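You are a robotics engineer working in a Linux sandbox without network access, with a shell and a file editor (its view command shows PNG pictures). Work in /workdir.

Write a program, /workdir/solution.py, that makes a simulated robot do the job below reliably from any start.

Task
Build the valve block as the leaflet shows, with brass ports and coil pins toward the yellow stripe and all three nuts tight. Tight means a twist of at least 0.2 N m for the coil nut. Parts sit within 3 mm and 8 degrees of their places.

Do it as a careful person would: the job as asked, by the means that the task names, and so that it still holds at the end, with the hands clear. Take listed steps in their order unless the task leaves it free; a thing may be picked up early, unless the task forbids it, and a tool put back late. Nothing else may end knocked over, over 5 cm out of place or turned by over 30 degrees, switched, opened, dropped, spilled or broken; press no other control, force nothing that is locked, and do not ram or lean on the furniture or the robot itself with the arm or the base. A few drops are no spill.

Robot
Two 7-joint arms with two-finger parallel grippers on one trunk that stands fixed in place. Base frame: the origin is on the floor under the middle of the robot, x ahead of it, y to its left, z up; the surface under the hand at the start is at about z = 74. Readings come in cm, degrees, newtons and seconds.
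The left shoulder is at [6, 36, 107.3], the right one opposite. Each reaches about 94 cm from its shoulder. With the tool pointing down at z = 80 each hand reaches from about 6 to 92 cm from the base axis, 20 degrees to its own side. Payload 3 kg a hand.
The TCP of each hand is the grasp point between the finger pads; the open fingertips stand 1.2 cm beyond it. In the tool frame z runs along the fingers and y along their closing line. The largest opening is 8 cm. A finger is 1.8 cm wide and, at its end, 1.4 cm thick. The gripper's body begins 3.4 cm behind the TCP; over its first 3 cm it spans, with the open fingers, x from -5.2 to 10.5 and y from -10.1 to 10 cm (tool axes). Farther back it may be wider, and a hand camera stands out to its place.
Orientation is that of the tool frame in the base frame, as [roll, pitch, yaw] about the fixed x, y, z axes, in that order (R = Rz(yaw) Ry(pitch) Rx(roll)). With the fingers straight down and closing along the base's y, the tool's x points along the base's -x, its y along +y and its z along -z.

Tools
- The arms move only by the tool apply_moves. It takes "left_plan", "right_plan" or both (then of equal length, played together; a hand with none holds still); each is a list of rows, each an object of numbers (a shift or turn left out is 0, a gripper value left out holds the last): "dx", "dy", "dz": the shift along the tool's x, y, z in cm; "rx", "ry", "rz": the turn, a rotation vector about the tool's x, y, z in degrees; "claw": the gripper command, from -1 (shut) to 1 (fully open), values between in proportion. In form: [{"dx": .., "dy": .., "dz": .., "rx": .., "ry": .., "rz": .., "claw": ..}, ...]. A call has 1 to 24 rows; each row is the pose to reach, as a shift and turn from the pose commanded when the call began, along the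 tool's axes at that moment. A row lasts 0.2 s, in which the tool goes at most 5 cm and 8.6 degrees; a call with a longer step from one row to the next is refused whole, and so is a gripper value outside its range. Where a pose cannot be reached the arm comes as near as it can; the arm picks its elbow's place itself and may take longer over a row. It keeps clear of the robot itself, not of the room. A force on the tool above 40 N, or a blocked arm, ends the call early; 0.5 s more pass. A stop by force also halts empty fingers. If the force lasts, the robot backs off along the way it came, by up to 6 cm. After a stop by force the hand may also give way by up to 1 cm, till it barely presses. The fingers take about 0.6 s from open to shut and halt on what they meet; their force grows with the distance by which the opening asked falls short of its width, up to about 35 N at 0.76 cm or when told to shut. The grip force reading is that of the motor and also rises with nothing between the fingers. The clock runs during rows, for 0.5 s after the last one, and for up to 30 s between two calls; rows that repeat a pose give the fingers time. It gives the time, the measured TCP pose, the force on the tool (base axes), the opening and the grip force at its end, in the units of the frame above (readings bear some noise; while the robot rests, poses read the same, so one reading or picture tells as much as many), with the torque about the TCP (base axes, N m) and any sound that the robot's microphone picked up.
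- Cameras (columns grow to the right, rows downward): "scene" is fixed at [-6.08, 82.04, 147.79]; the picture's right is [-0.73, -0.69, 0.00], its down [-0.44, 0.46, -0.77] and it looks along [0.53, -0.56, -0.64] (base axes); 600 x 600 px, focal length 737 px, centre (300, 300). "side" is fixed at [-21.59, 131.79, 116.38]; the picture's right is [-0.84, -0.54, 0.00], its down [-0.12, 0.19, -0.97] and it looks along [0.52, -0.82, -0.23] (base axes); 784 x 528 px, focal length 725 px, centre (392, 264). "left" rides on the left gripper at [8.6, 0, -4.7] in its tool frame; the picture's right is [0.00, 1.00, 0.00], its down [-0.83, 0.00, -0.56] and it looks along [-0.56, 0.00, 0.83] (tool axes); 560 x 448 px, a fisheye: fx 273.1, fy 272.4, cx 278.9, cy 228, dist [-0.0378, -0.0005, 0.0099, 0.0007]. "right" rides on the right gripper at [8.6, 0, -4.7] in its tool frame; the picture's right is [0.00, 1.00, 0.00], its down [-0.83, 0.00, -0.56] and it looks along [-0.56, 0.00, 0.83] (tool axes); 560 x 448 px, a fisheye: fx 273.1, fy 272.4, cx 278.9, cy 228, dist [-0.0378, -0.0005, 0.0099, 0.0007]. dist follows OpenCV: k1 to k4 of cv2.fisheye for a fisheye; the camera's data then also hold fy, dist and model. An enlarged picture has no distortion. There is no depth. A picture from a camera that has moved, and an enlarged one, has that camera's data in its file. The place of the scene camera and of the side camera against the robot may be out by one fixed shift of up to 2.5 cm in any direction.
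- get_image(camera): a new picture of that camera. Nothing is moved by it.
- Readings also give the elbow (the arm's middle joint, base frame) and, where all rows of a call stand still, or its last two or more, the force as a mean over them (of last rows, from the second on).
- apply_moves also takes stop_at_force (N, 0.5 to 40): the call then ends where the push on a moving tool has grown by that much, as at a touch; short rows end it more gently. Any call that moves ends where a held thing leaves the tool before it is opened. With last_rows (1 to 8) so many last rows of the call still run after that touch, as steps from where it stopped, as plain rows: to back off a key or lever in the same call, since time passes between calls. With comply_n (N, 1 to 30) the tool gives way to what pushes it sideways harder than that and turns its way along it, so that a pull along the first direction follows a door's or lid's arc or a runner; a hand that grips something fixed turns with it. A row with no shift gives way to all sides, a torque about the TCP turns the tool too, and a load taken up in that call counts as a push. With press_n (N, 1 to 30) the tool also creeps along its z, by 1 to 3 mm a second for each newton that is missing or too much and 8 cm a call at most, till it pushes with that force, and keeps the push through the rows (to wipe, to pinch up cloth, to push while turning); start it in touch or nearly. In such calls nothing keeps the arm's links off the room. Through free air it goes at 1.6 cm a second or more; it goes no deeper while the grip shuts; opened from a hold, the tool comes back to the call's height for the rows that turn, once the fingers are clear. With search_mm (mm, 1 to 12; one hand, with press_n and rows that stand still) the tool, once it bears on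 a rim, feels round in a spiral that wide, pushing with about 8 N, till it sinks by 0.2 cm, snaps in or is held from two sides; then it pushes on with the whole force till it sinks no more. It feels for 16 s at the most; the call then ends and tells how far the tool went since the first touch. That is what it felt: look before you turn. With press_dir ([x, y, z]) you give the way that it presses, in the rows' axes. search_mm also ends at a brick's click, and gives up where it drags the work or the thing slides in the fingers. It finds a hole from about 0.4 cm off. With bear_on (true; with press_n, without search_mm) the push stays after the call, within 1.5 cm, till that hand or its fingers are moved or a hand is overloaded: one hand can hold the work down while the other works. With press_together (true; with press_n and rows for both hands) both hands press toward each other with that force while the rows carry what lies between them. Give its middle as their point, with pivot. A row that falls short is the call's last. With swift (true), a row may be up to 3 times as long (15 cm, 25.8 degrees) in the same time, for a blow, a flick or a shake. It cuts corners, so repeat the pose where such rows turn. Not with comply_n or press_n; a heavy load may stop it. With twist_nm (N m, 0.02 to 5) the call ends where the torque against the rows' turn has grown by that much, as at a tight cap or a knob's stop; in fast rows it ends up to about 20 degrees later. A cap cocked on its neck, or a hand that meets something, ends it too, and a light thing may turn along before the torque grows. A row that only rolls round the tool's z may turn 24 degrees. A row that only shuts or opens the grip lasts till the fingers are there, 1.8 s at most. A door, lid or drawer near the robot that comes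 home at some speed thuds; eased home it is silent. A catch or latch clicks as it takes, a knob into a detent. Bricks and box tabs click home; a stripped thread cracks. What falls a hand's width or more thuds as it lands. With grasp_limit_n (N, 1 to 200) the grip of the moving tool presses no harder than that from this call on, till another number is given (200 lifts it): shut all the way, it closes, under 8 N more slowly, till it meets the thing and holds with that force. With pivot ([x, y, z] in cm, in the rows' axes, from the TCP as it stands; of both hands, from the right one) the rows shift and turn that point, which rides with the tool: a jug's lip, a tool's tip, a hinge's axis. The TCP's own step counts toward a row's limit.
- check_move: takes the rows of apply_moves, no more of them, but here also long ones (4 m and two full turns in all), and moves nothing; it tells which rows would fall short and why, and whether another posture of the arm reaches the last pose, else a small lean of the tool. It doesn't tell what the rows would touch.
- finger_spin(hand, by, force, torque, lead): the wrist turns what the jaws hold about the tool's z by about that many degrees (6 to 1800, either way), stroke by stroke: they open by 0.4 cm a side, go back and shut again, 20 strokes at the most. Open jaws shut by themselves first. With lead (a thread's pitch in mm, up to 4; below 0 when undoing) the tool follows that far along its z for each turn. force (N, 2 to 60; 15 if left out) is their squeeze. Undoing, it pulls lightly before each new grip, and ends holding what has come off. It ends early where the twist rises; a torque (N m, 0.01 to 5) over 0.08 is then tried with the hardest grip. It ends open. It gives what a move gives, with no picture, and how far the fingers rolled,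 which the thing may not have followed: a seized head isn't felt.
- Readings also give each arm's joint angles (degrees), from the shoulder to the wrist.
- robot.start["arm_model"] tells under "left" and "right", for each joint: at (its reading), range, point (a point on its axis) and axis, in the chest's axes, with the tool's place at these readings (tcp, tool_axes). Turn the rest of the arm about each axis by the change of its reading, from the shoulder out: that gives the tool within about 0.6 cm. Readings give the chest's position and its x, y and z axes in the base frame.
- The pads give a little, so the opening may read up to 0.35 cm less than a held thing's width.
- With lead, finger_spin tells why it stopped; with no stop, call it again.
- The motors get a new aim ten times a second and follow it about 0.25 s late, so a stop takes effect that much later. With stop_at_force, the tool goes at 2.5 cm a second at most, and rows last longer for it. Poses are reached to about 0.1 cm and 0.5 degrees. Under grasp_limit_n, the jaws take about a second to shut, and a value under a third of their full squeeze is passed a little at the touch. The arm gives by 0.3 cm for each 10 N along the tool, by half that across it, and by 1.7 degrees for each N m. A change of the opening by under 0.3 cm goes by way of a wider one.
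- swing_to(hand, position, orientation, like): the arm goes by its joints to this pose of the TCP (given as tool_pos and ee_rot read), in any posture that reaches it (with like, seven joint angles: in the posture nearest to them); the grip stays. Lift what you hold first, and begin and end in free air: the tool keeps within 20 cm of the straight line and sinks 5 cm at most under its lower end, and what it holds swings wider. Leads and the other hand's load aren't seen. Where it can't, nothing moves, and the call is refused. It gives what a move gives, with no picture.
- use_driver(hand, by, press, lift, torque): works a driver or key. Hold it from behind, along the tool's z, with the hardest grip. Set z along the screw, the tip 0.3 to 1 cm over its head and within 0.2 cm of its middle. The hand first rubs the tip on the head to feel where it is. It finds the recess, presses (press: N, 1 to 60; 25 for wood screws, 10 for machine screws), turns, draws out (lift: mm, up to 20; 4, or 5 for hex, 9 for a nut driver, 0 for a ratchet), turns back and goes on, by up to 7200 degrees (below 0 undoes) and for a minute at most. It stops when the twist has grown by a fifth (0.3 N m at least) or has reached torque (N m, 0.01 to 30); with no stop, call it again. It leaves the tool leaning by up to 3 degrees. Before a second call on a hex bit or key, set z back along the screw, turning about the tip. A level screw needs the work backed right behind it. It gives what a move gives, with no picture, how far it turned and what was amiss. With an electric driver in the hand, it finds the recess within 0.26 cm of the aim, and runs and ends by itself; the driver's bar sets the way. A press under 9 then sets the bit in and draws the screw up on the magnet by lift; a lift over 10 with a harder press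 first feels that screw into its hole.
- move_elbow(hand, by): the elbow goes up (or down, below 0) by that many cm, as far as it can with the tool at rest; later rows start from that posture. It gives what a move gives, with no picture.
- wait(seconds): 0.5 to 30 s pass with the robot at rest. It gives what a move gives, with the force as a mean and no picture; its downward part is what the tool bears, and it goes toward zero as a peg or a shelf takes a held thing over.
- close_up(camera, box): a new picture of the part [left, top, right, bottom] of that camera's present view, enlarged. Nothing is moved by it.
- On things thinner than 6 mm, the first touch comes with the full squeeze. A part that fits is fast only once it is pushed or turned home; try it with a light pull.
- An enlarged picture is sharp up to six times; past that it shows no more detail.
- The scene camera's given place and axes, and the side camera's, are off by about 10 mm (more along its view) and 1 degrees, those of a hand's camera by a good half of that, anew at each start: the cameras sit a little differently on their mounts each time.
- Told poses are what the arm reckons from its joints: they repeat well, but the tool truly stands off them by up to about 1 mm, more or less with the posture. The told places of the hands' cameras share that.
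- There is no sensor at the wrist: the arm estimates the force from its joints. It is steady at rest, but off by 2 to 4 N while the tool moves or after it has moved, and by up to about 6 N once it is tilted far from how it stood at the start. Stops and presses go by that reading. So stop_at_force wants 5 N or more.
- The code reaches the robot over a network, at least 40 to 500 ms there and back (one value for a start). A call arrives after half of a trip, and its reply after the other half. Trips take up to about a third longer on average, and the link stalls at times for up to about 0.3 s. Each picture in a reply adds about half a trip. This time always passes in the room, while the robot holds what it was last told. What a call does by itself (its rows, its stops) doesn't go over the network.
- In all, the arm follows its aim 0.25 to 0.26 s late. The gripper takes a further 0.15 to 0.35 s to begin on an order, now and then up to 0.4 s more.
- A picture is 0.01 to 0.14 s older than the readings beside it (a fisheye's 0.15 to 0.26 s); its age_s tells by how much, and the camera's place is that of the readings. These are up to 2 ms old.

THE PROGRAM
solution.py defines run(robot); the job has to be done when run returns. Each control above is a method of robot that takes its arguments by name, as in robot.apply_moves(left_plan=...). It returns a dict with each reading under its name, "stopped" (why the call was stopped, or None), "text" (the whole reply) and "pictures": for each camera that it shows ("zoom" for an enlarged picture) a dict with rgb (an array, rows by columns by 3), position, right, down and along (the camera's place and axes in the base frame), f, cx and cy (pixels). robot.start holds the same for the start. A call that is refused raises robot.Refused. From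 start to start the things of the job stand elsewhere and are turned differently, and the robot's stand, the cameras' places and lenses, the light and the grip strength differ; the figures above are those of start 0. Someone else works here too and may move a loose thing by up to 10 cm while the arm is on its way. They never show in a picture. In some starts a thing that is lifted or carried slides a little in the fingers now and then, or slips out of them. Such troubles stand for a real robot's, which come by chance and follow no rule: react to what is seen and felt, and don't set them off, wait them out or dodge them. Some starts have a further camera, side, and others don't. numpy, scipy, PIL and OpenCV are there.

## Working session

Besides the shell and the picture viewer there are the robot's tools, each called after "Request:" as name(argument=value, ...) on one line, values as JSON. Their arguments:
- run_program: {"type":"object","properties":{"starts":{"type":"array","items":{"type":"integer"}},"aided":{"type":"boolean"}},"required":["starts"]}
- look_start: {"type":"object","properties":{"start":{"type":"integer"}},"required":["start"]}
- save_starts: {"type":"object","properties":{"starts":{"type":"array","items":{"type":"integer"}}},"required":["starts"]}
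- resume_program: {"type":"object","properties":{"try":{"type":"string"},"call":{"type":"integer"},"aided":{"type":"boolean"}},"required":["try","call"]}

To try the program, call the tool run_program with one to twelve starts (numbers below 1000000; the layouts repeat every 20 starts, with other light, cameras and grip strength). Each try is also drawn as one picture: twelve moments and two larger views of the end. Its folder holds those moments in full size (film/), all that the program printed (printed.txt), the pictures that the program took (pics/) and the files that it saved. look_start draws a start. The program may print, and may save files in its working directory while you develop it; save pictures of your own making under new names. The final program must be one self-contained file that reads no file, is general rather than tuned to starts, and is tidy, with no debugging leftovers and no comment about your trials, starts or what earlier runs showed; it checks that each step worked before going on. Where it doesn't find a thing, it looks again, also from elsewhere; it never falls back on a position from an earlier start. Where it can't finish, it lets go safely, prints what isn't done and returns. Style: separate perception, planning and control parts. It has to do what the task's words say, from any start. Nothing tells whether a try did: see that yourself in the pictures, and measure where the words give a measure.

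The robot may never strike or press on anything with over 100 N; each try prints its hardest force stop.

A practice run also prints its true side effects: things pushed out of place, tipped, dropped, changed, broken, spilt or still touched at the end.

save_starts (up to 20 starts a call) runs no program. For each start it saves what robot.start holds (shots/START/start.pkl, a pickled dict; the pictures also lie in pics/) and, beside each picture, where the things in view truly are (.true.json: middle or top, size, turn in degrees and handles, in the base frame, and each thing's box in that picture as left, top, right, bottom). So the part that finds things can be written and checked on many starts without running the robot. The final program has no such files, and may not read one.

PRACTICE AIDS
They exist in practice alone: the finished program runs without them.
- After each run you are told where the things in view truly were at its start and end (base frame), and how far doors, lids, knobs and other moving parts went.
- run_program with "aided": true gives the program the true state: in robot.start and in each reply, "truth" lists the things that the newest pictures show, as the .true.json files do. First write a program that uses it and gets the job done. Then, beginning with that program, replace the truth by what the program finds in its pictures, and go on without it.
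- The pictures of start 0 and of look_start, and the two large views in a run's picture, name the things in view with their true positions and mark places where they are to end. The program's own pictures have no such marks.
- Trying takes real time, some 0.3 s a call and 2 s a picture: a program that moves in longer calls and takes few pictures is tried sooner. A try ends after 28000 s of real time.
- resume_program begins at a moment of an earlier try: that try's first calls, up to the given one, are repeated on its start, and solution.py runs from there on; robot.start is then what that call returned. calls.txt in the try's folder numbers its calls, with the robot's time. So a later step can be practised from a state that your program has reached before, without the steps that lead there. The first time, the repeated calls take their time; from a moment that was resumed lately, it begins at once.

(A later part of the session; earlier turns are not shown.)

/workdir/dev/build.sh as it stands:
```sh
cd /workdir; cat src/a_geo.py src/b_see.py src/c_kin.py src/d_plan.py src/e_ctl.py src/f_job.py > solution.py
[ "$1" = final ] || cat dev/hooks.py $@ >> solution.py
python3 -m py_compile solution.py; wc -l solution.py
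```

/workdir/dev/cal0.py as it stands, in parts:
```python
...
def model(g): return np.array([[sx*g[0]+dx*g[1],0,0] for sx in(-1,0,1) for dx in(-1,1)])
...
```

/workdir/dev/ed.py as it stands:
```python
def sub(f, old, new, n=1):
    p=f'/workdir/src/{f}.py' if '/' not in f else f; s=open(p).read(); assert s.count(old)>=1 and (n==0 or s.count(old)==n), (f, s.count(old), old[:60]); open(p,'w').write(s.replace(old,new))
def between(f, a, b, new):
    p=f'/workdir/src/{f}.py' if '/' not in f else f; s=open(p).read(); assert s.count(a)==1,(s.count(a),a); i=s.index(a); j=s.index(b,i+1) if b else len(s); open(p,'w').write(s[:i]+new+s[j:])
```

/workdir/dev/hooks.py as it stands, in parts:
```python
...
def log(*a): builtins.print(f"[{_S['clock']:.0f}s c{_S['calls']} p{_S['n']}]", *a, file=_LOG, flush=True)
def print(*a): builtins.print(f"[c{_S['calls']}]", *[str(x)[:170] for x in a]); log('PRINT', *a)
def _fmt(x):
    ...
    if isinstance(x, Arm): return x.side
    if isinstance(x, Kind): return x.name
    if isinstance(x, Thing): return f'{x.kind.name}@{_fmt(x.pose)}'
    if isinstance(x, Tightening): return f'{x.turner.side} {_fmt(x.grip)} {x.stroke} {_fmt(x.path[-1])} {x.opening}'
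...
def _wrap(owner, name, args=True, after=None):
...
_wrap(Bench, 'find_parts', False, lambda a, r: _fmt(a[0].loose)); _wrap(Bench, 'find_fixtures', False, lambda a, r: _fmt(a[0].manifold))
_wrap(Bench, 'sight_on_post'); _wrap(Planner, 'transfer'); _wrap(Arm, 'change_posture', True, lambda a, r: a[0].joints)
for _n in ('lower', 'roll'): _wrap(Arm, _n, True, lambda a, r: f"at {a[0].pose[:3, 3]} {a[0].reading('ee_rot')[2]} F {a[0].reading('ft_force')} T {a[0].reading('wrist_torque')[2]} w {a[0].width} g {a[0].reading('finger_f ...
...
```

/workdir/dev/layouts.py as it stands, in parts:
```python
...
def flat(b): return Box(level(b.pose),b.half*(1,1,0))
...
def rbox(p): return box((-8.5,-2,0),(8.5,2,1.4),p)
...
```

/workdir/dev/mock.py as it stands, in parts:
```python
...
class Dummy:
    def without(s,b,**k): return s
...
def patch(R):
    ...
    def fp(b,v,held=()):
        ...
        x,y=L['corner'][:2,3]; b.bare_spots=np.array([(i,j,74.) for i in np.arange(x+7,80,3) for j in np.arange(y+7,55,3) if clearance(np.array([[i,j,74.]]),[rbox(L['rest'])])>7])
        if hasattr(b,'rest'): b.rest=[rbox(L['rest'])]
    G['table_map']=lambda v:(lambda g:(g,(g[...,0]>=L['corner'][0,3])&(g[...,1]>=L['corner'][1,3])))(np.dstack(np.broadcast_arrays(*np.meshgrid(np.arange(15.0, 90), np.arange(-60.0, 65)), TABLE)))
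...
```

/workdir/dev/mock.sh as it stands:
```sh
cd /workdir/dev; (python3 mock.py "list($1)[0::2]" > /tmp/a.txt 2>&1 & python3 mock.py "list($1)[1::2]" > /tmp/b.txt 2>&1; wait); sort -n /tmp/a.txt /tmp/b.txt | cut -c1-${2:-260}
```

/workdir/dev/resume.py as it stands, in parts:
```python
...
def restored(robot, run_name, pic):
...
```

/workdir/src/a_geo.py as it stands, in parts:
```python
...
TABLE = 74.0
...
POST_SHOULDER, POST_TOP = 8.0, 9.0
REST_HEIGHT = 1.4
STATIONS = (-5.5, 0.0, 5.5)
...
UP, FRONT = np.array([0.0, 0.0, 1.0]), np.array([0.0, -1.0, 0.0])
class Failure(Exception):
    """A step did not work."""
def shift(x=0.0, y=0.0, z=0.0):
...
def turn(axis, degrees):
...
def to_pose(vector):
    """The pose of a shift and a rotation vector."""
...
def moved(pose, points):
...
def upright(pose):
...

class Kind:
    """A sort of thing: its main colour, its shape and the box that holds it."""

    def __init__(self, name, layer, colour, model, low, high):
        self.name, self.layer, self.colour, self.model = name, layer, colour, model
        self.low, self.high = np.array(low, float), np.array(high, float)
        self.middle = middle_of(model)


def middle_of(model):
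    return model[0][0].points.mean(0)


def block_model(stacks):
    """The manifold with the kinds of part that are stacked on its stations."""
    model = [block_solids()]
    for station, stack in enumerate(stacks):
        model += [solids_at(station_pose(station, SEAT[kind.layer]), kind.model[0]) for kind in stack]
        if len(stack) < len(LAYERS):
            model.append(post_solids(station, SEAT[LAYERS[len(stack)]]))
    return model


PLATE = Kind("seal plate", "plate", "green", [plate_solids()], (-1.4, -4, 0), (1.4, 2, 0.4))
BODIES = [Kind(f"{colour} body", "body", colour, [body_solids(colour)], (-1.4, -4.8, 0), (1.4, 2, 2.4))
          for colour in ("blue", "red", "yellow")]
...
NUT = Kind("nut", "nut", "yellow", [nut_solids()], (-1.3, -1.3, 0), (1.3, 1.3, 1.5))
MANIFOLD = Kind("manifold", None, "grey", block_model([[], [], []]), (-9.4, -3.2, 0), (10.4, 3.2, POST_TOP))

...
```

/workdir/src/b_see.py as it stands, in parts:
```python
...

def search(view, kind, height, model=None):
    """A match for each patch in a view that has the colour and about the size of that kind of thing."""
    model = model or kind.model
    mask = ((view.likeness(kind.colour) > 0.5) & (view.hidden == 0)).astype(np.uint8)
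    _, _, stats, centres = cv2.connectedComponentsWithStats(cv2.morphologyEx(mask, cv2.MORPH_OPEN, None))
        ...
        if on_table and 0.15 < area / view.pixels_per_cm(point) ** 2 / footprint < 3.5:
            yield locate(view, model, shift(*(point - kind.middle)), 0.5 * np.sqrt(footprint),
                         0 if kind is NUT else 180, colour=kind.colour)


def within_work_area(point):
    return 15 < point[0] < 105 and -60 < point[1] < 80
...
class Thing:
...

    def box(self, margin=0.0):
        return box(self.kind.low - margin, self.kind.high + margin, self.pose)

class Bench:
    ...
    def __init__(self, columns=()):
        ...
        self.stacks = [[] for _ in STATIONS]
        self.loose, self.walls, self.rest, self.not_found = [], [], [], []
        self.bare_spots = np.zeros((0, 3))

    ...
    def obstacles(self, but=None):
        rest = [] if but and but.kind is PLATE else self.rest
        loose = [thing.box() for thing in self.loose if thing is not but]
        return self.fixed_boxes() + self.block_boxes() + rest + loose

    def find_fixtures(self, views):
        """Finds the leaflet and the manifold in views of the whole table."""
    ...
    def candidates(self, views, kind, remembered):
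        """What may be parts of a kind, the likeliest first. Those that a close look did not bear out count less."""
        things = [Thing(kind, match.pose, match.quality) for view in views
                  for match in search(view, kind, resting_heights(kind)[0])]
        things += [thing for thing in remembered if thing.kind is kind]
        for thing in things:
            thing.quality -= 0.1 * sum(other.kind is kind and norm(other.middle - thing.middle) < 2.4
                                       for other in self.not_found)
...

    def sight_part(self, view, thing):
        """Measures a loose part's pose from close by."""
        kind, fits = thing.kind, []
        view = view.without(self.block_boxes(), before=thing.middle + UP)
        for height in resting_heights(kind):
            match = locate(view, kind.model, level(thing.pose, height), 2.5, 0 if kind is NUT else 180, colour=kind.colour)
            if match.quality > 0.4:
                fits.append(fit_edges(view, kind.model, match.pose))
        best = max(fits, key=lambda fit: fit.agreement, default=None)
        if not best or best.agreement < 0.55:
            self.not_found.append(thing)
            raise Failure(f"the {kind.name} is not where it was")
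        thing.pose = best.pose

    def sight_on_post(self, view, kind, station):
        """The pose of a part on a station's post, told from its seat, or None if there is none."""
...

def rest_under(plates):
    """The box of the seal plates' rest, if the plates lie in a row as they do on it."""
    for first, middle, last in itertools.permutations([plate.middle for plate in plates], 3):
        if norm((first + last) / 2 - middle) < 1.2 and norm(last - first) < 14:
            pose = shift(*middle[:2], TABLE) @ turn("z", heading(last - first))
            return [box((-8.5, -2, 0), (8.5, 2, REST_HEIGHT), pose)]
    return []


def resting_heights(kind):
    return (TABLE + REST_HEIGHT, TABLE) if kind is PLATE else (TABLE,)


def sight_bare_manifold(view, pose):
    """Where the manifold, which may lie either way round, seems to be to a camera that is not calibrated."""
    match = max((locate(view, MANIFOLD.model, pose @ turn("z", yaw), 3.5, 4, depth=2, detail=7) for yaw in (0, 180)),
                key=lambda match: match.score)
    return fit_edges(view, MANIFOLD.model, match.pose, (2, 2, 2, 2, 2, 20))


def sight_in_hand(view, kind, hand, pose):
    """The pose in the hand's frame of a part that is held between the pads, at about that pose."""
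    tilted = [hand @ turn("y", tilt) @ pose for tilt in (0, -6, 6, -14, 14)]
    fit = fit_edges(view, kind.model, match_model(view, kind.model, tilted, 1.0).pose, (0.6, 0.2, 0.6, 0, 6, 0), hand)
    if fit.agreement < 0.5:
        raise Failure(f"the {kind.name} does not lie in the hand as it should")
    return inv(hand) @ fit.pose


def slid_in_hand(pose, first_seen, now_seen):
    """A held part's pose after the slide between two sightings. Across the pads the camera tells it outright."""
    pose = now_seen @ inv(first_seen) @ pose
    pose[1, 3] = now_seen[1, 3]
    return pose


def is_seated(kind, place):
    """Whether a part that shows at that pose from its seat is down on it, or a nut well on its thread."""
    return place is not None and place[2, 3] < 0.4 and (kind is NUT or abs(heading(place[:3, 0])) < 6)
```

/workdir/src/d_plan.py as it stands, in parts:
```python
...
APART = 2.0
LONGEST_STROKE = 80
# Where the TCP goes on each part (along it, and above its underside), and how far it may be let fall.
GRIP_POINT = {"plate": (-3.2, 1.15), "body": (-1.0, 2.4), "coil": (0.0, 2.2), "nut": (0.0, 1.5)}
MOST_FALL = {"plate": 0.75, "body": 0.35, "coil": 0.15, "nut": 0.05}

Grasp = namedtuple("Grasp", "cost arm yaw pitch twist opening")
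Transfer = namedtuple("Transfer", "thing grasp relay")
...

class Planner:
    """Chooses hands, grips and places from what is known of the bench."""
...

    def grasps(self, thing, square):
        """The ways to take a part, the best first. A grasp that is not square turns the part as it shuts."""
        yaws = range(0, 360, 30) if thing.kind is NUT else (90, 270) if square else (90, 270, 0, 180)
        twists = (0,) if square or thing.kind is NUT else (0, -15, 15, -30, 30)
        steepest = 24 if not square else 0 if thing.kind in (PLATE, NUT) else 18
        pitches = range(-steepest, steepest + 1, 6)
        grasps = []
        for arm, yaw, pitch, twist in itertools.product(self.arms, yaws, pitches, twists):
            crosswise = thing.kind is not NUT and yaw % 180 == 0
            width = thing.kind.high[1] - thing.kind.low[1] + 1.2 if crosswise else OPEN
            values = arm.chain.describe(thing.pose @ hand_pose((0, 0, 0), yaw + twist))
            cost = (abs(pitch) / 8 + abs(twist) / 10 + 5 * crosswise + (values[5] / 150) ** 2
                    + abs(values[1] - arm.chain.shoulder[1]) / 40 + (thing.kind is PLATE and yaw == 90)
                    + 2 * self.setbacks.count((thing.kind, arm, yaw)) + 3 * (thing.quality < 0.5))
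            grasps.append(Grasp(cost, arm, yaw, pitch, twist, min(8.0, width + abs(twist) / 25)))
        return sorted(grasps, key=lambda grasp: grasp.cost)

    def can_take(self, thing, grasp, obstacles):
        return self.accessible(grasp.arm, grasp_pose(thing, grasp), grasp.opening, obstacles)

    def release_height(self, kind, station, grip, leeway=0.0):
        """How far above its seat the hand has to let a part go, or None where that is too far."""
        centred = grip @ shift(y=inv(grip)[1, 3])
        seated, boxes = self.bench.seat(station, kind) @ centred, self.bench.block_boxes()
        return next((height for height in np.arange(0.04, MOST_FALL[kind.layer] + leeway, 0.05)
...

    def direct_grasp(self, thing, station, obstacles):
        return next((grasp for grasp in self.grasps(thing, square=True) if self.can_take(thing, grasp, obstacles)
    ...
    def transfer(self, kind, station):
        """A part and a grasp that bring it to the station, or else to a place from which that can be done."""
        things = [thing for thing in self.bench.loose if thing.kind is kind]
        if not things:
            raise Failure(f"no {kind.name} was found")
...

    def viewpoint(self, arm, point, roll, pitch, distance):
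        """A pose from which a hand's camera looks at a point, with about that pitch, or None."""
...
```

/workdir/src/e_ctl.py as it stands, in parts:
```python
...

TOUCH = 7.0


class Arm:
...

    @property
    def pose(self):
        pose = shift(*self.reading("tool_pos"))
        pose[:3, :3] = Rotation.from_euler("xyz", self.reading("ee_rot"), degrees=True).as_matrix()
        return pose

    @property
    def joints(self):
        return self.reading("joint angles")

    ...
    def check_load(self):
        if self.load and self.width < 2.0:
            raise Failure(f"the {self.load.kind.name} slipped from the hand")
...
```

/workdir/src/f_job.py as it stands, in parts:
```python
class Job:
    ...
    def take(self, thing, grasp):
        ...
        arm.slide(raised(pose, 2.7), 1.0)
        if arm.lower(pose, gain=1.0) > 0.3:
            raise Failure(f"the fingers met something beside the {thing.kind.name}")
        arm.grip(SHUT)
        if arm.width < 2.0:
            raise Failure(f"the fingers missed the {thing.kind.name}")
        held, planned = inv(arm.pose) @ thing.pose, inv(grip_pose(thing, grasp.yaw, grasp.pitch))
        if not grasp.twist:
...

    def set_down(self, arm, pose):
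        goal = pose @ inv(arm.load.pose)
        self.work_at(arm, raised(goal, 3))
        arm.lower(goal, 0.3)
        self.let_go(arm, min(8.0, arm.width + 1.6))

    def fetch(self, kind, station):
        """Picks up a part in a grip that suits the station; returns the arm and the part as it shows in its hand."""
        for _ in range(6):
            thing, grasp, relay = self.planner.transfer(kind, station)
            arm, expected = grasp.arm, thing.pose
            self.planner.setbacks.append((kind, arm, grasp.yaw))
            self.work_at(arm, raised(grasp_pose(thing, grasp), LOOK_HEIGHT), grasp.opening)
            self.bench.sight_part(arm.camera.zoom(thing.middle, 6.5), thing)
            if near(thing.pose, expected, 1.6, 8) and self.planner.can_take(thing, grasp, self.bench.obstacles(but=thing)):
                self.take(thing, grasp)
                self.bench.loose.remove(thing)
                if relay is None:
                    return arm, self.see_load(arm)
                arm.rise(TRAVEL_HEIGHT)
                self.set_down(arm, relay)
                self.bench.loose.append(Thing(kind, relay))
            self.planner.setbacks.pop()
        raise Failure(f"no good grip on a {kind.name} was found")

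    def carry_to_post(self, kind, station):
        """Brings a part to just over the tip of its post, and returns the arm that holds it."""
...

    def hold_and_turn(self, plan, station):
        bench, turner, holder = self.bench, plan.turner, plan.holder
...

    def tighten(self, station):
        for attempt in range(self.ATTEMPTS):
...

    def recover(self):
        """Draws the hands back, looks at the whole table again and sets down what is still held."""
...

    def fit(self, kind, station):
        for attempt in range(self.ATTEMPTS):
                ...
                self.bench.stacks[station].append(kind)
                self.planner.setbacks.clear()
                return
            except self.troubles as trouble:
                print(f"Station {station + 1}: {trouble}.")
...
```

View /tmp/m.png

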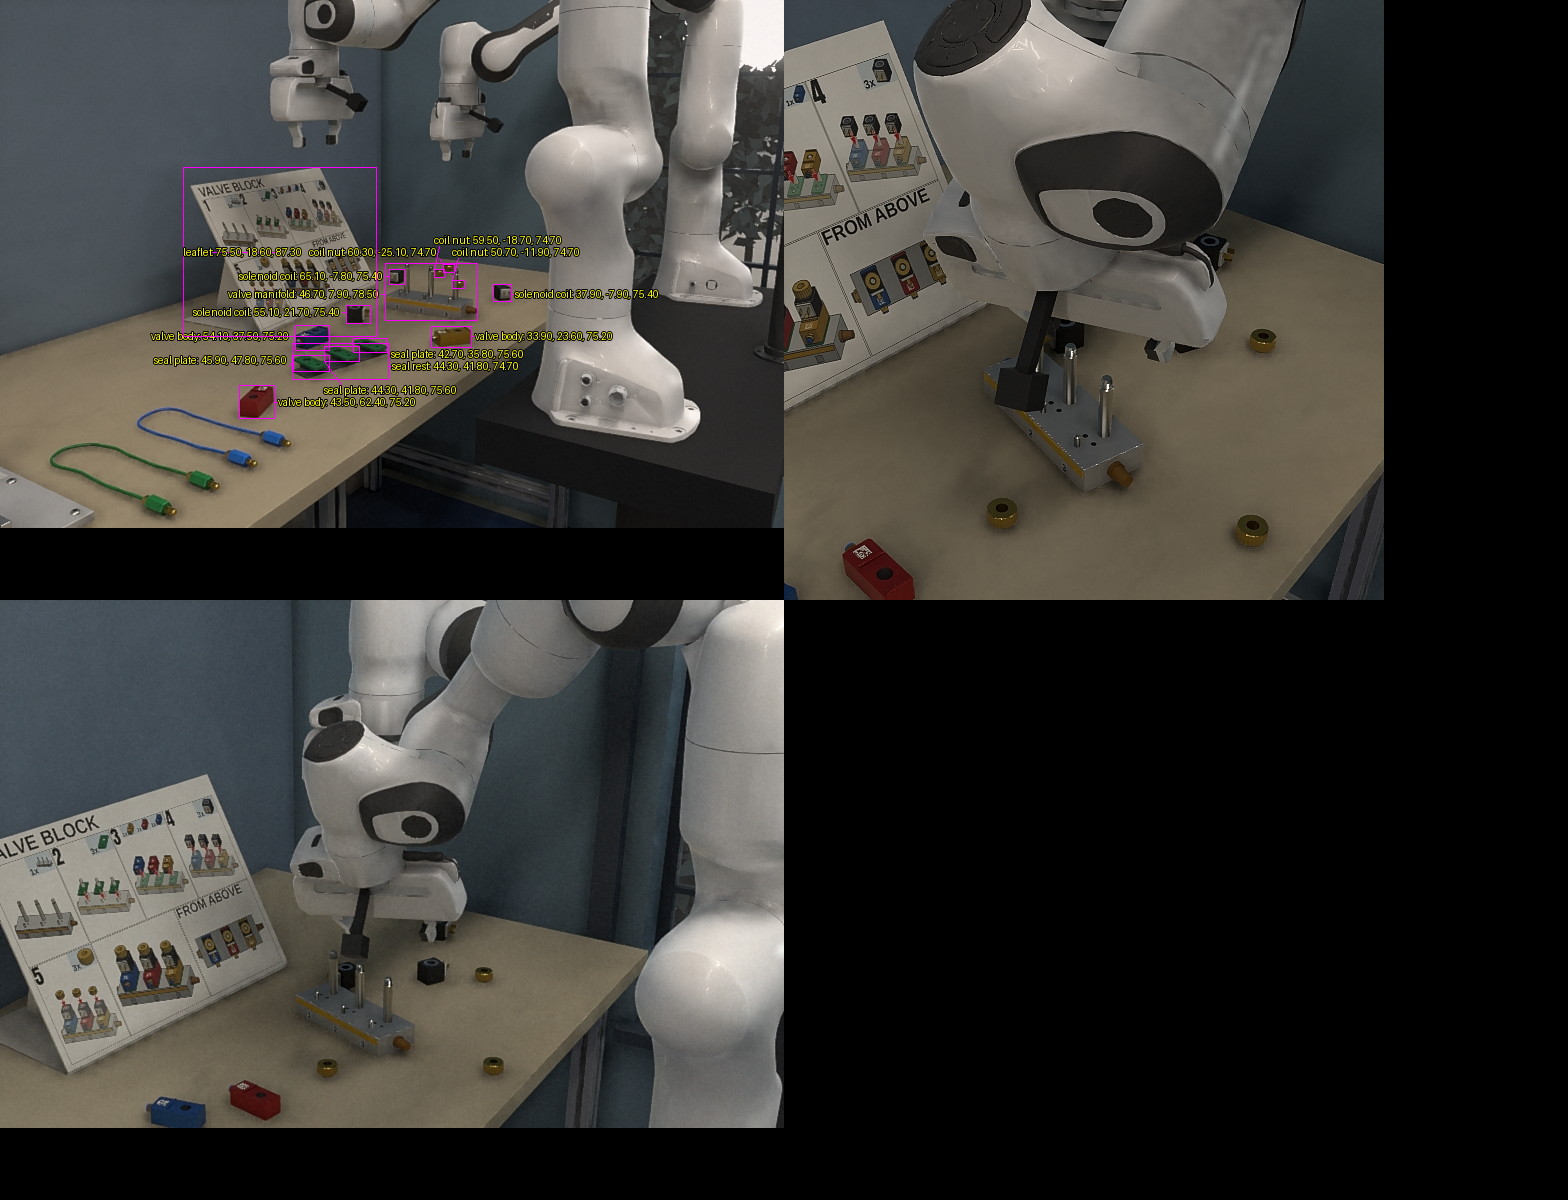

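```bash
cd /workdir/dev; python3 - <<'E'
from ed import *
# ---------- geometry
between('a_geo','class Kind:','def middle_of','''class Kind:
    """A sort of thing, lying on one of its faces: its main colour, its shape and the box that holds it."""

    def __init__(self, name, layer, colour, model, low, high, tumbles=()):
        self.name, self.layer, self.colour, self.model = name, layer, colour, model
        self.low, self.high = np.array(low, float), np.array(high, float)
        self.middle = middle_of(model)
        self.upright, self.tumble = self, np.eye(4)
        self.faces = [self] + [self.tumbled(turn(*tumble)) for tumble in tumbles]

    def tumbled(self, rotation):
        """The same sort of thing on another face, with its frame under its middle."""
        pose = rotation @ shift(*-self.middle)
        pose = raised(pose, -moved(pose, self.model[0][0].points)[:, 2].min())
        bounds = moved(pose, corners(self.low, self.high))
        kind = Kind(self.name, self.layer, self.colour, [solids_at(pose, self.model[0])], bounds.min(0), bounds.max(0))
        kind.upright, kind.tumble = self, pose
        return kind

    @property
    def is_round(self):
        return self.layer == "nut" and abs(self.tumble[2, 2]) > 0.5


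''')
between('a_geo','BODIES = [Kind(','MANIFOLD = Kind','''TUMBLES = [("y", 180), ("y", 90), ("y", -90), ("x", -90)]
BODIES = [Kind(f"{colour} body", "body", colour, [body_solids(colour)], (-1.4, -4.8, 0), (1.4, 2, 2.4), TUMBLES[:3])
          for colour in ("blue", "red", "yellow")]
COIL = Kind("coil", "coil", "black", [coil_solids()], (-1.4, -2.8, 0), (1.4, 1.6, 2.8), TUMBLES)
NUT = Kind("nut", "nut", "yellow", [nut_solids()], (-1.3, -1.3, 0), (1.3, 1.3, 1.5), TUMBLES[:2])
''')
sub('a_geo','REST_HEIGHT = 1.4','REST_FLOOR, REST_HEIGHT = 0.4, 1.4')

# ---------- perception
sub('b_see','''        self.loose, self.walls, self.rest, self.not_found = [], [], [], []
''','''        self.loose, self.walls, self.rest = [], [], []
        self.felt, self.not_found, self.fallen = [], [], set()
''')
between('b_see','''        rest = [] if but and but.kind is PLATE''','''    def find_fixtures''','''        loose = [thing.box() for thing in self.loose if thing is not but]
        return self.fixed_boxes() + self.block_boxes() + self.rest + self.felt + loose

''')
sub('b_see','if thing.kind is kind]\n        for thing in things:','if thing.kind.upright is kind]\n        for thing in things:')
sub('b_see','sum(other.kind is kind and norm','sum(other.kind.upright is kind and norm')
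between('b_see','    def sight_part','    def sight_on_post','''    def sight_part(self, view, thing):
        """Measures from close by how a loose part lies."""
        kind, view = thing.kind.upright, view.without(self.block_boxes(), before=thing.middle + UP)
        best = sight_lying(view, [kind], thing.middle)
        if kind in self.fallen or best.agreement < 0.55:
            best = sight_lying(view, kind.faces, thing.middle)
            best = max(best, sight_leaning(view, best), key=lambda sighting: sighting.merit)
        if best.agreement < 0.55:
            self.not_found.append(thing)
            raise Failure(f"the {kind.name} is not where it was")
        thing.kind, thing.pose = best.kind, best.pose

''')
between('b_see','def rest_under','def sight_bare_manifold','''def rest_under(plates):
    """The boxes of the seal plates' rest, if the plates lie in a row as they do on it."""
    for first, middle, last in itertools.permutations([plate.middle for plate in plates], 3):
        if norm((first + last) / 2 - middle) < 1.2 and norm(last - first) < 14:
            pose = shift(*middle[:2], TABLE) @ turn("z", heading(last - first))
            pedestals = [box((x - 0.8, -1.8, 0), (x + 0.8, 1.8, REST_HEIGHT), pose) for x in (-6.2, 0, 6.2)]
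            return pedestals + [box((-8.5, -2, 0), (8.5, 2, REST_FLOOR - 0.2), pose)]
    return []


def resting_heights(kind):
    return (TABLE + REST_HEIGHT, TABLE + REST_FLOOR, TABLE) if kind is PLATE else (TABLE,)


Sighting = namedtuple("Sighting", "merit agreement kind pose")


def sight_lying(view, faces, point):
    """The likeliest way in which a part that shows at about that point lies flat on one of these faces."""
    sightings = [Sighting(0.0, 0.0, faces[0], shift(*(point - faces[0].middle)))]
    for kind in faces:
        for height in resting_heights(kind):
            guess = level(shift(*(point - kind.middle)), height)
            match = locate(view, kind.model, guess, 2.5, 0 if kind.is_round else 180, colour=kind.colour)
            if match.quality > 0.4:
                fit = fit_edges(view, kind.model, match.pose)
                sightings.append(Sighting(fit.agreement + match.quality, fit.agreement, kind, fit.pose))
    return max(sightings, key=lambda sighting: sighting.merit)


def sight_leaning(view, flat):
    """The likeliest way in which a part leans on something, from the way in which it might lie flat."""
    kind, pose = flat.kind, flat.pose
    for step in (16, 6):
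        poses = [pose @ shift(*kind.middle) @ to_pose((0, 0, 0, *angles)) @ shift(*-kind.middle)
                 for angles in itertools.product((0, -step, step), (0, -step, step), (0, -step / 2, step / 2))]
        match = match_model(view, kind.model, poses, 0.8, kind.colour)
        match = locate(view, kind.model, match.pose, 0.5, 0, depth=1.0, colour=kind.colour)
        pose = match.pose
    fit = fit_edges(view, kind.model, pose, (1, 1, 1, 20, 20, 20))
    if match.quality < 0.5 or fit.pose[2, 2] > np.cos(np.radians(3)):
        return flat
    return Sighting(fit.agreement + match.quality - 0.1, fit.agreement, kind, fit.pose)


''')
sub('b_see','0 if kind is NUT else 180, colour=kind.colour)\n\n\ndef within','0 if kind.is_round else 180, colour=kind.colour)\n\n\ndef within')
sub('b_see','''def search(view, kind, height, model=None):''','''def search(view, kind, height):''')
sub('b_see','''    model = model or kind.model
''','')
sub('b_see','yield locate(view, model, shift(*(point - kind.middle))','yield locate(view, kind.model, shift(*(point - kind.middle))')
between('b_see','''        things = [Thing(kind, match.pose, match.quality) for view in views''','''        things += [thing for thing in remembered''','''        faces = kind.faces if kind in self.fallen else [kind]
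        things = [Thing(face, match.pose, match.quality) for view in views for face in faces
                  for match in search(view, face, resting_heights(kind)[0])]
''')

# ---------- planning
between('d_plan','Grasp = namedtuple','class Planner','''Grasp = namedtuple("Grasp", "cost arm yaw pitch twist offset opening")
Transfer = namedtuple("Transfer", "thing grasp relay")
Tightening = namedtuple("Tightening", "turner grip stroke holder path opening")


def grip_pose(thing, grasp):
    """The hand's pose in the frame of a part, once the fingers have shut on it."""
    kind, centre = thing.kind, (thing.kind.low + thing.kind.high) / 2
    along, height = GRIP_POINT[kind.layer]
    if kind is kind.upright:
        grip = hand_pose((0, along + grasp.offset if grasp.yaw % 180 else centre[1], height), grasp.yaw, grasp.pitch)
    else:
        grip = hand_pose(centre, grasp.yaw, grasp.pitch) @ shift(z=-0.4)
    return raised(grip, max(0.0, TABLE + (0.1 if kind is PLATE else 0.3) - lowest_point(thing.pose @ grip, OPEN)))


def grasp_pose(thing, grasp):
    return rolled(thing.pose @ grip_pose(thing, grasp), grasp.twist)


def as_load(thing, grasp):
    return Thing(thing.kind, inv(grip_pose(thing, grasp)))


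def setting_pose(hand, load):
    """The hand's pose at the height at which its load is on the table, or as near to it as the hand allows."""
    underside = moved(hand @ load.pose, load.kind.model[0][0].points)[:, 2].min()
    return raised(hand, TABLE - min(underside, lowest_point(hand, OPEN) - 0.15))


def rights(kind, grasp):
    """Whether pitching the hand as far as it goes tips a tumbled part onto a steady face nearer to its underside."""
    after = turn("y", 90) @ turn("z", -grasp.yaw) @ kind.tumble
    height = abs(after[2, :3]) @ (kind.upright.high - kind.upright.low)
    return TIPPING_PITCH - grasp.pitch > 65 and after[2, 2] > kind.tumble[2, 2] + 0.9 and after[2, 1] < 0.9 and height < 5


''')
sub('d_plan','LONGEST_STROKE = 80\n','LONGEST_STROKE = 80\nTIPPING_PITCH = 50\n')
between('d_plan','    def grasps(self','    def release_height','''    def grasps(self, thing, square):
        """The ways to take a part, the best first. A grasp that is not square may turn the part as it shuts."""
        kind, grasps = thing.kind, []
        yaws = range(0, 360, 30) if kind.is_round else (90, 270) if square else (90, 270, 0, 180)
        twists = (0,) if square or kind.is_round else (0, -15, 15, -30, 30)
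        offsets = (0, 1.5, 3, 4.5) if kind is PLATE and not square else (0,)
        steepest = 24 if not square else 0 if kind in (PLATE, NUT) else 18
        pitches = range(-steepest, steepest + 1, 6)
        for arm, yaw, twist in itertools.product(self.arms, yaws, twists):
            width = (kind.high - kind.low)[0 if yaw % 180 else 1]
            opening = min(8.0, max(OPEN, width + 1.2) + abs(twist) / 25)
            values = arm.chain.describe(thing.pose @ hand_pose((0, 0, 0), yaw - twist))
            cost = (abs(twist) / 10 + 5 * (width > 3) + (values[5] / 150) ** 2
                    + abs(values[1] - arm.chain.shoulder[1]) / 40 + (kind is PLATE and yaw == 90)
                    + 2 * self.setbacks.count((kind, arm, yaw)) + 3 * (thing.quality < 0.5))
            grasps += [Grasp(cost + abs(pitch) / 8 + offset / 9, arm, yaw, pitch, twist, offset, opening)
                       for pitch in pitches for offset in offsets if width > 2 and (yaw % 180 or not offset)]
        return sorted(grasps, key=lambda grasp: grasp.cost)

    def can_take(self, thing, grasp, obstacles):
        deep_enough = lowest_tip(grip_pose(thing, grasp)) < 0.6 * thing.kind.high[2]
        return deep_enough and self.accessible(grasp.arm, grasp_pose(thing, grasp), grasp.opening, obstacles)

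''')
between('d_plan','    def direct_grasp','    def viewpoint','''    def useful_grasp(self, thing, station, obstacles):
        """The best grasp that brings an upright part to the station or rights a tumbled one, or None."""
        kind = thing.kind
        if thing.pose[2, 2] < 0.999:
            return None
        if kind is kind.upright:
            return next((grasp for grasp in self.grasps(thing, square=True) if self.can_take(thing, grasp, obstacles)
                         and self.can_fit(grasp.arm, kind, station, grip_pose(thing, grasp))), None)
        return next((grasp for grasp in sorted(self.grasps(thing, square=False), key=lambda grasp: grasp.pitch)
                     if not grasp.twist and rights(kind, grasp) and self.can_take(thing, grasp, obstacles)), None)

    def grasp_on_post(self, thing, station):
        for grasp in self.grasps(thing, square=True):
            if (self.accessible(grasp.arm, grasp_pose(thing, grasp), AJAR, self.bench.obstacles(), 0.0)
                    and self.can_fit(grasp.arm, thing.kind, station, grip_pose(thing, grasp))):
                return grasp
        raise Failure(f"no hand can get at the {thing.kind.name} on its post")

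    def places(self, arm, load, origin, obstacles, tipping=False):
        """Poses in which a hand can set its load down, flat or tipping it, the handiest first."""
        spots = self.bench.bare_spots
        costs = norm(spots - origin[:3, 3], axis=1) + 1.5 * norm(spots - (48, 10 * arm.chain.outward, TABLE), axis=1)
        clear = (spot for spot in spots[costs.argsort()] if clearance(spot[None], obstacles) > 7)
        hand = hand_pose((0, 0, 0), 180, TIPPING_PITCH) if tipping else upright(origin) @ inv(load.pose)
        hand = shift(*-moved(hand, load.middle)) @ hand
        for spot in itertools.islice(clear, 0, 60, 3):
            for yaw in sorted(range(-150, 181, 30), key=abs):
                pose = setting_pose(shift(*spot) @ turn("z", yaw) @ hand, load)
                if self.accessible(arm, pose, 8.0, obstacles, 1.0):
                    yield pose

    def transfers(self, things, station):
        """Parts with grasps that bring them to the station or a step nearer to it, the best first."""
        options = [Transfer(thing, self.useful_grasp(thing, station, self.bench.obstacles(but=thing)), None)
                   for thing in things]
        for thing, grasp, _ in sorted((plan for plan in options if plan.grasp), key=lambda plan: plan.grasp.cost):
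            if thing.kind is thing.kind.upright:
                yield Transfer(thing, grasp, None)
            for pose in self.places(grasp.arm, as_load(thing, grasp), thing.pose, self.bench.obstacles(but=thing), True):
                yield Transfer(thing, grasp, pose)
        for thing in things:
            obstacles = self.bench.obstacles(but=thing)
            possible = (grasp for grasp in self.grasps(thing, square=False) if self.can_take(thing, grasp, obstacles))
            for grasp in itertools.islice(possible, 4):
                load = as_load(thing, grasp)
                for pose in self.places(grasp.arm, load, thing.pose, obstacles):
                    lying = [Thing(thing.kind, upright(pose @ load.pose) @ turn("z", yaw)) for yaw in (-8, 8)]
                    if all(self.useful_grasp(option, station, obstacles) for option in lying):
                        yield Transfer(thing, grasp, pose)

    def transfer(self, kind, station):
        things = [thing for thing in self.bench.loose if thing.kind.upright is kind]
        plan = next(self.transfers(things, station), None)
        if plan is None:
            self.bench.felt.clear()
            raise Failure(f"no hand can get at the {kind.name}" if things else f"no {kind.name} was found")
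        return plan

''')

# ---------- control
sub('e_ctl','TOUCH = 7.0\n','TOUCH = 7.0\nEMPTY = 1.6\n')
sub('e_ctl','if self.load and self.width < 2.0:','if self.load and self.width < EMPTY:')
sub('f_job','arm.width < 2.0','arm.width < EMPTY',0)
sub('f_job','''        if arm.lower(pose, gain=1.0) > 0.3:
''','''        if arm.lower(pose, gain=1.0) > 0.3:
            self.bench.felt += hand_boxes(arm.width, raised(arm.pose, -2.0))[0:6:3]
''')
sub('f_job','inv(grip_pose(thing, grasp.yaw, grasp.pitch))','inv(grip_pose(thing, grasp))')
between('f_job','    def set_down','    def carry_to_post','''    def set_down(self, arm, pose):
        load, goal = arm.load, setting_pose(pose, arm.load)
        self.work_at(arm, raised(goal, 3))
        arm.lower(goal, 0.3)
        self.let_go(arm, min(8.0, arm.width + 1.6))
        self.bench.loose.append(Thing(load.kind, upright(goal @ load.pose)))

    def fetch(self, kind, station):
        """Picks up a part in a grip that suits the station; returns the arm and the part as it shows in its hand."""
        for _ in range(12):
            thing, grasp, relay = self.planner.transfer(kind, station)
            arm, expected = grasp.arm, copy.copy(thing)
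            self.planner.setbacks.append((thing.kind, arm, grasp.yaw))
            self.work_at(arm, raised(grasp_pose(thing, grasp), LOOK_HEIGHT), grasp.opening)
            self.bench.sight_part(arm.camera.zoom(thing.middle, 6.5), thing)
            if thing.lies_like(expected) and self.planner.can_take(thing, grasp, self.bench.obstacles(but=thing)):
                self.take(thing, grasp)
                self.bench.loose.remove(thing)
                if relay is None:
                    return arm, self.see_load(arm)
                arm.rise(TRAVEL_HEIGHT)
                self.set_down(arm, relay)
            self.planner.setbacks.pop()
        raise Failure(f"no good grip on a {kind.name} was found")

''')
sub('b_see','''    def box(self, margin=0.0):''','''    @property
    def leans(self):
        return self.pose[2, 2] < 0.999

    def lies_like(self, other):
        return self.kind is other.kind and near(self.pose, other.pose, 1.6, 20 if other.leans else 8) and (
            other.leans or not self.leans)

    def box(self, margin=0.0):''')
sub('d_plan','if thing.pose[2, 2] < 0.999:','if thing.leans:')
between('f_job','    def hold_and_turn','    def tighten(self','''    def turn_nut(self, arm, grip, station):
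        """Brings a hand round a nut, tightens it and comes off it again."""
        self.go(arm, raised(self.bench.manifold @ grip, 3.8), AJAR)
        self.bench.sight_manifold(self.see_station(arm, station))
        entry = raised(self.bench.manifold @ grip, 0.3)
        arm.line_up(entry, 2.0, 0.0)
        try:
            self.turn_until_tight(arm, raised(entry, -0.25))
            self.tight.add(station)
        finally:
            arm.grip(AJAR)
            arm.slide(entry)
            arm.rise(entry[2, 3] + 3.5)
        self.bench.sight_manifold(self.see_station(arm, station))

    def hold_and_turn(self, plan, station):
        holder, path = plan.holder, [self.bench.manifold @ step for step in plan.path]
        way_in = [pose for a, b in zip(path, path[1:]) for pose in holder.chain.line(a, b, 0.7)]
        self.work_at(holder, path[0], plan.opening)
        holder.change_posture(holder.chain.posture(path[0]))
        try:
            holder.move(way_in, stop_at_force=TOUCH + 3)
            holder.grip(SHUT)
            self.turn_nut(plan.turner, plan.grip, station)
        finally:
            with contextlib.suppress(Failure):
                self.park(plan.turner)
            holder.grip(plan.opening)
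            nearest = min(range(len(way_in)), key=lambda index: gap(way_in[index], holder.aim)[0])
            holder.follow(way_in[nearest::-1], stop_at_force=2 * TOUCH)

''')
between('f_job','    def recover','    def fit(self','''    def draw_back(self):
        """Frees the fingers and lifts both hands; one that the other holds up goes after it."""
        for arm in self.arms:
            if arm.load and arm.width < EMPTY:
                self.bench.fallen.add(arm.load.kind.upright)
                arm.load = None
            if not arm.load and arm.pose[2, 3] < TRAVEL_HEIGHT - 2:
                arm.grip(min(8.0, max(AJAR, arm.width)))
            with contextlib.suppress(Failure):
                arm.rise(TRAVEL_HEIGHT)
        for arm in self.arms:
            arm.rise(TRAVEL_HEIGHT - 1)
            arm.lift_elbow()

    def recover(self):
        """Draws the hands back, looks at the whole table again and sets down what is still held."""
        self.draw_back()
        self.take_stock()
        for arm in self.arms:
            if arm.load:
                place = next(self.planner.places(arm, arm.load, arm.pose @ arm.load.pose, self.bench.obstacles()), None)
                if place is None:
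                    raise Failure(f"there is no room to set the {arm.load.kind.name} down")
                self.set_down(arm, place)

''')
sub('f_job','''                self.planner.setbacks.clear()
''','''                self.planner.setbacks.clear()
                self.bench.felt.clear()
''')
E
cd ..; sh dev/build.sh; cd dev; time sh mock.sh 'range(20)'
```

```text
2016 solution.py
0 ok Rp Rp Rp l80n l55c/ l55n 1456/25s
1 ok Rp Rp Rp l80n l60c r55n 1494/16s
2 ok Rp Rp Rp Rb Rc r55n/ l60c/ l55n 1478/19s
3 ok Rp Rp Rp Rn l55n l55c r60n/ 1498/27s
4 ok Rp Rp Rp Rn r80n l60c l70n 1414/18s
5 ok Rp Rp Rp l80n l65c r55n 1430/18s
6 ok Rp Rp Rp l55n l70c r55n 1388/15s
7 ok Rp Rp Rp Rp l80n l75c l80c 1444/33s Station 1: no clear way for the arm.@0
8 ok Rp Rp Rp l80c r75c l55n 1413/17s
9 ok Rp Rp Rp l80n l60c/ r60n 1473/19s
10 ok Rp Rp Rp Rn l55n r60c/ r55n 1518/22s
11 ok Rp Rp Rp Rb l80n l80c r55n 1377/14s
12 ok Rp Rp Rp Rn r80n l55c/ l55n 1430/21s
13 ok Rp Rp Rp Rc r80n r60c l80n 1466/18s
14 ok Rp Rp Rp Rc l55n r75c l55n 1446/15s
15 ok Rp Rp Rp r55n r60c l55n 1401/22s
16 ok Rp Rp Rp l80n l70c r70n 1349/19s
17 ok Rp Rp Rp Rb Rc l80n l65c r55n 1398/15s
18 ok Rp Rp Rp Rc r55n r55c/ l60n 1504/20s
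19 ok Rp Rp Rp r80n l60c/ l55n 1410/20s
real	3m22.325s
user	6m31.181s
sys	0m0.307s
```

```bash
cd /workdir/dev; python3 - <<'E'
from ed import *
sub('/workdir/dev/mock.py',"if hasattr(b,'rest'): b.rest=[rbox(L['rest'])]","b.rest=b.rest or rest_under([t for t in b.loose if t.kind is PLATE])")
sub('/workdir/dev/hooks.py',"    if isinstance(x, Kind): return x.name\n","    if isinstance(x, Kind): return x.name + (f'#{x.upright.faces.index(x)}' if x is not x.upright else '')\n    if isinstance(x, Sighting): return f'{x.merit:.2f} {x.agreement:.2f} {_fmt(x.kind)} {_fmt(x.pose)}'\n")
sub('/workdir/dev/hooks.py',"{x.kind.name}@","{_fmt(x.kind)}@")
sub('/workdir/dev/hooks.py',"_wrap(Bench, 'sight_on_post');","""def _near(p):
    tr = _S['truth']; tr = tr if isinstance(tr, list) else sum(tr.values(), []); tr = [t for t in tr if 'centre' in t and t['name'] != 'seal rest']
    t = min(tr, key=lambda t: norm(t['centre'] - p), default=None); return t and f"TRUE {t['name']} {t['centre']} yaw {t.get('yaw')} tilt {t.get('tilt')}"
_wrap(Bench, 'sight_part', False, lambda a, r: f'{_fmt(a[2])} mid {a[2].middle} {_near(a[2].middle)}')
for _n in ('sight_lying', 'sight_leaning'): _wrap(globals(), _n, False)
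_wrap(Bench, 'sight_on_post');""")
E
grep -n "read_leaflet" ../runs/020_start48/log.txt ../runs/020_start33/log.txt | cut -c1-120
cat > x6.py <<'E'

def go_on(robot):
    job = restored(robot, RUN, PIC); rng = np.random.default_rng(SEED)
    for kind in KINDS():
        for attempt in range(4):
            try:
                if attempt: job.recover(); only(job, kind)
                arm, _ = job.fetch(kind, 1); break
            except job.troubles as t: print(kind.name, t)
        else: continue
        job.planner.setbacks.clear(); job.bench.felt.clear()
        try:
            home = arm.aim; arm.rise(TRAVEL_HEIGHT)
            if kind is PLATE:
                c = job.bench.rest[-1].pose; p = moved(c, (rng.uniform(-4, 4), rng.uniform(-1, 1), 0)); mid = moved(arm.aim, arm.load.middle)
                job.go(arm, level(shift(*(p - mid)) @ arm.aim, 84))
            else:
                arm.slide(level(arm.aim, 85) @ turn('y', rng.uniform(0, 45)) @ turn('x', rng.choice([-28, 28])))
            arm.grip(5.0); arm.grip(SHUT); _S['last'] = kind, arm.pose[:3, 3]
            job.recover(); only(job, kind)
            tr = _S['truth']
        except job.troubles as t: print('drop', t); job.recover()
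    job.finish()
def only(job, kind):
    for t in job.bench.loose:
        if t.kind.upright is kind: log('   CAND', _fmt(t), f'{t.quality:.2f}', _near(t.middle))
_tr = Planner.transfers
def _transfers(self, things, station):
    if things and _S.get('last', (None,))[0] is things[0].kind.upright: things = [min(things, key=lambda t: norm((t.middle - _S['last'][1])[:2]))]
    return _tr(self, things, station)
Planner.transfers = _transfers
_sd2 = Job.set_down
def _set(self, arm, pose): _S['last'] = arm.load.kind.upright, pose[:3, 3]; _sd2(self, arm, pose)
Job.set_down = _set
RUN, PIC, SEED = '020_start48', 16, 1
KINDS = lambda: [BODIES[1]] * 4 + [COIL] * 4 + [NUT] * 4 + [PLATE] * 4
E
cd ..; sh dev/build.sh dev/resume.py dev/x6.py
```

```text
../runs/020_start48/log.txt:19:[82s c43 p16] read_leaflet -> (blue body, red body, yellow body) 
../runs/020_start33/log.txt:19:[87s c43 p16] read_leaflet -> (blue body, red body, yellow body) 
2085 solution.py
```

Request:
resume_program(try="020_start48", call=43, aided=true)

```text
start 48: the program ran to its end; ended at 2501 s after 1057 calls; force stops 0; side effects: vb coil1 on the floor; picture: runs/024_start48/film.png
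truly, at the start (base frame, cm): valve manifold middle [59.4, 8.6, 78.5], turned 161.0 degrees; seal plate middle [46.7, 46.0, 75.6], turned -122.0 degrees; valve body middle [65.7, 39.9, 75.2], turned 101.0 degrees; solenoid coil middle [57.7, -10.7, 75.4], turned -26.0 degrees; seal plate middle [43.4, 40.7, 75.6], turned -122.0 degrees; valve body middle [59.9, 32.4, 75.2], turned 80.0 degrees; solenoid coil middle [63.8, -24.9, 75.4], turned -80.0 degrees; seal plate middle [40.1, 35.5, 75.6], turned -122.0 degrees; valve body middle [59.6, 48.1, 75.2], turned 98.0 degrees; solenoid coil middle [68.0, -1.9, 75.4], turned 155.0 degrees; coil nut middle [56.5, 21.0, 74.7], turned 57.0 degrees; coil nut middle [39.0, 9.7, 74.7], turned 35.0 degrees; coil nut middle [51.5, -14.3, 74.7], turned -114.0 degrees; leaflet middle [90.4, 16.2, 87.3], turned -98.0 degrees; seal rest middle [43.4, 40.7, 74.7], turned -122.0 degrees
truly, at the end (base frame, cm): valve manifold middle [59.4, 8.6, 78.5], turned 161.0 degrees; seal plate middle [46.1, 45.4, 75.5], turned -123.0 degrees; valve body middle [65.7, 39.9, 75.2], turned 101.0 degrees; solenoid coil middle [55.7, -31.3, 75.4], turned 165.0 degrees; seal plate middle [44.1, 43.6, 74.6], turned -123.0 degrees; valve body middle [46.3, 21.2, 75.4], turned -21.0 degrees; solenoid coil middle [77.8, 22.9, 1.4], turned 30.0 degrees; seal plate middle [37.1, 34.4, 74.5], turned -119.0 degrees; valve body middle [59.6, 48.1, 75.2], turned 98.0 degrees; solenoid coil middle [68.0, -1.9, 75.4], turned 155.0 degrees; coil nut middle [53.2, 17.7, 75.3], turned 74.0 degrees; coil nut middle [39.0, 9.7, 74.7], turned 35.0 degrees; coil nut middle [51.5, -14.3, 74.7], turned -114.0 degrees; blue plug middle [44.1, 69.5, 74.7],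 turned -90.0 degrees; blue plug middle [44.1, 75.5, 74.7], turned -90.0 degrees; green plug middle [44.1, 81.5, 74.7], turned -90.0 degrees
[c0] red body no red body was found
[c94] red body the red body is not where it was
[c293] drop the right arm stopped: stopped in row 6 (right hand): the arm was blocked (forearm on something outside); the commanded pose is now the measured one
[c525] nut the nut is not where it was
[c561] nut the nut is not where it was
[c624] nut no hand can get at the nut
[c676] nut no hand can get at the nut
[c676] nut no hand can get at the nut
[c729] nut no hand can get at the nut
[c1057] Not done: station 1 lacks its plate, body, coil, nut.
[c1057] Not done: station 2 lacks its plate, body, coil, nut.
[c1057] Not done: station 3 lacks its plate, body, coil, nut.
END [0, 0, 0] set() 2945s real
```

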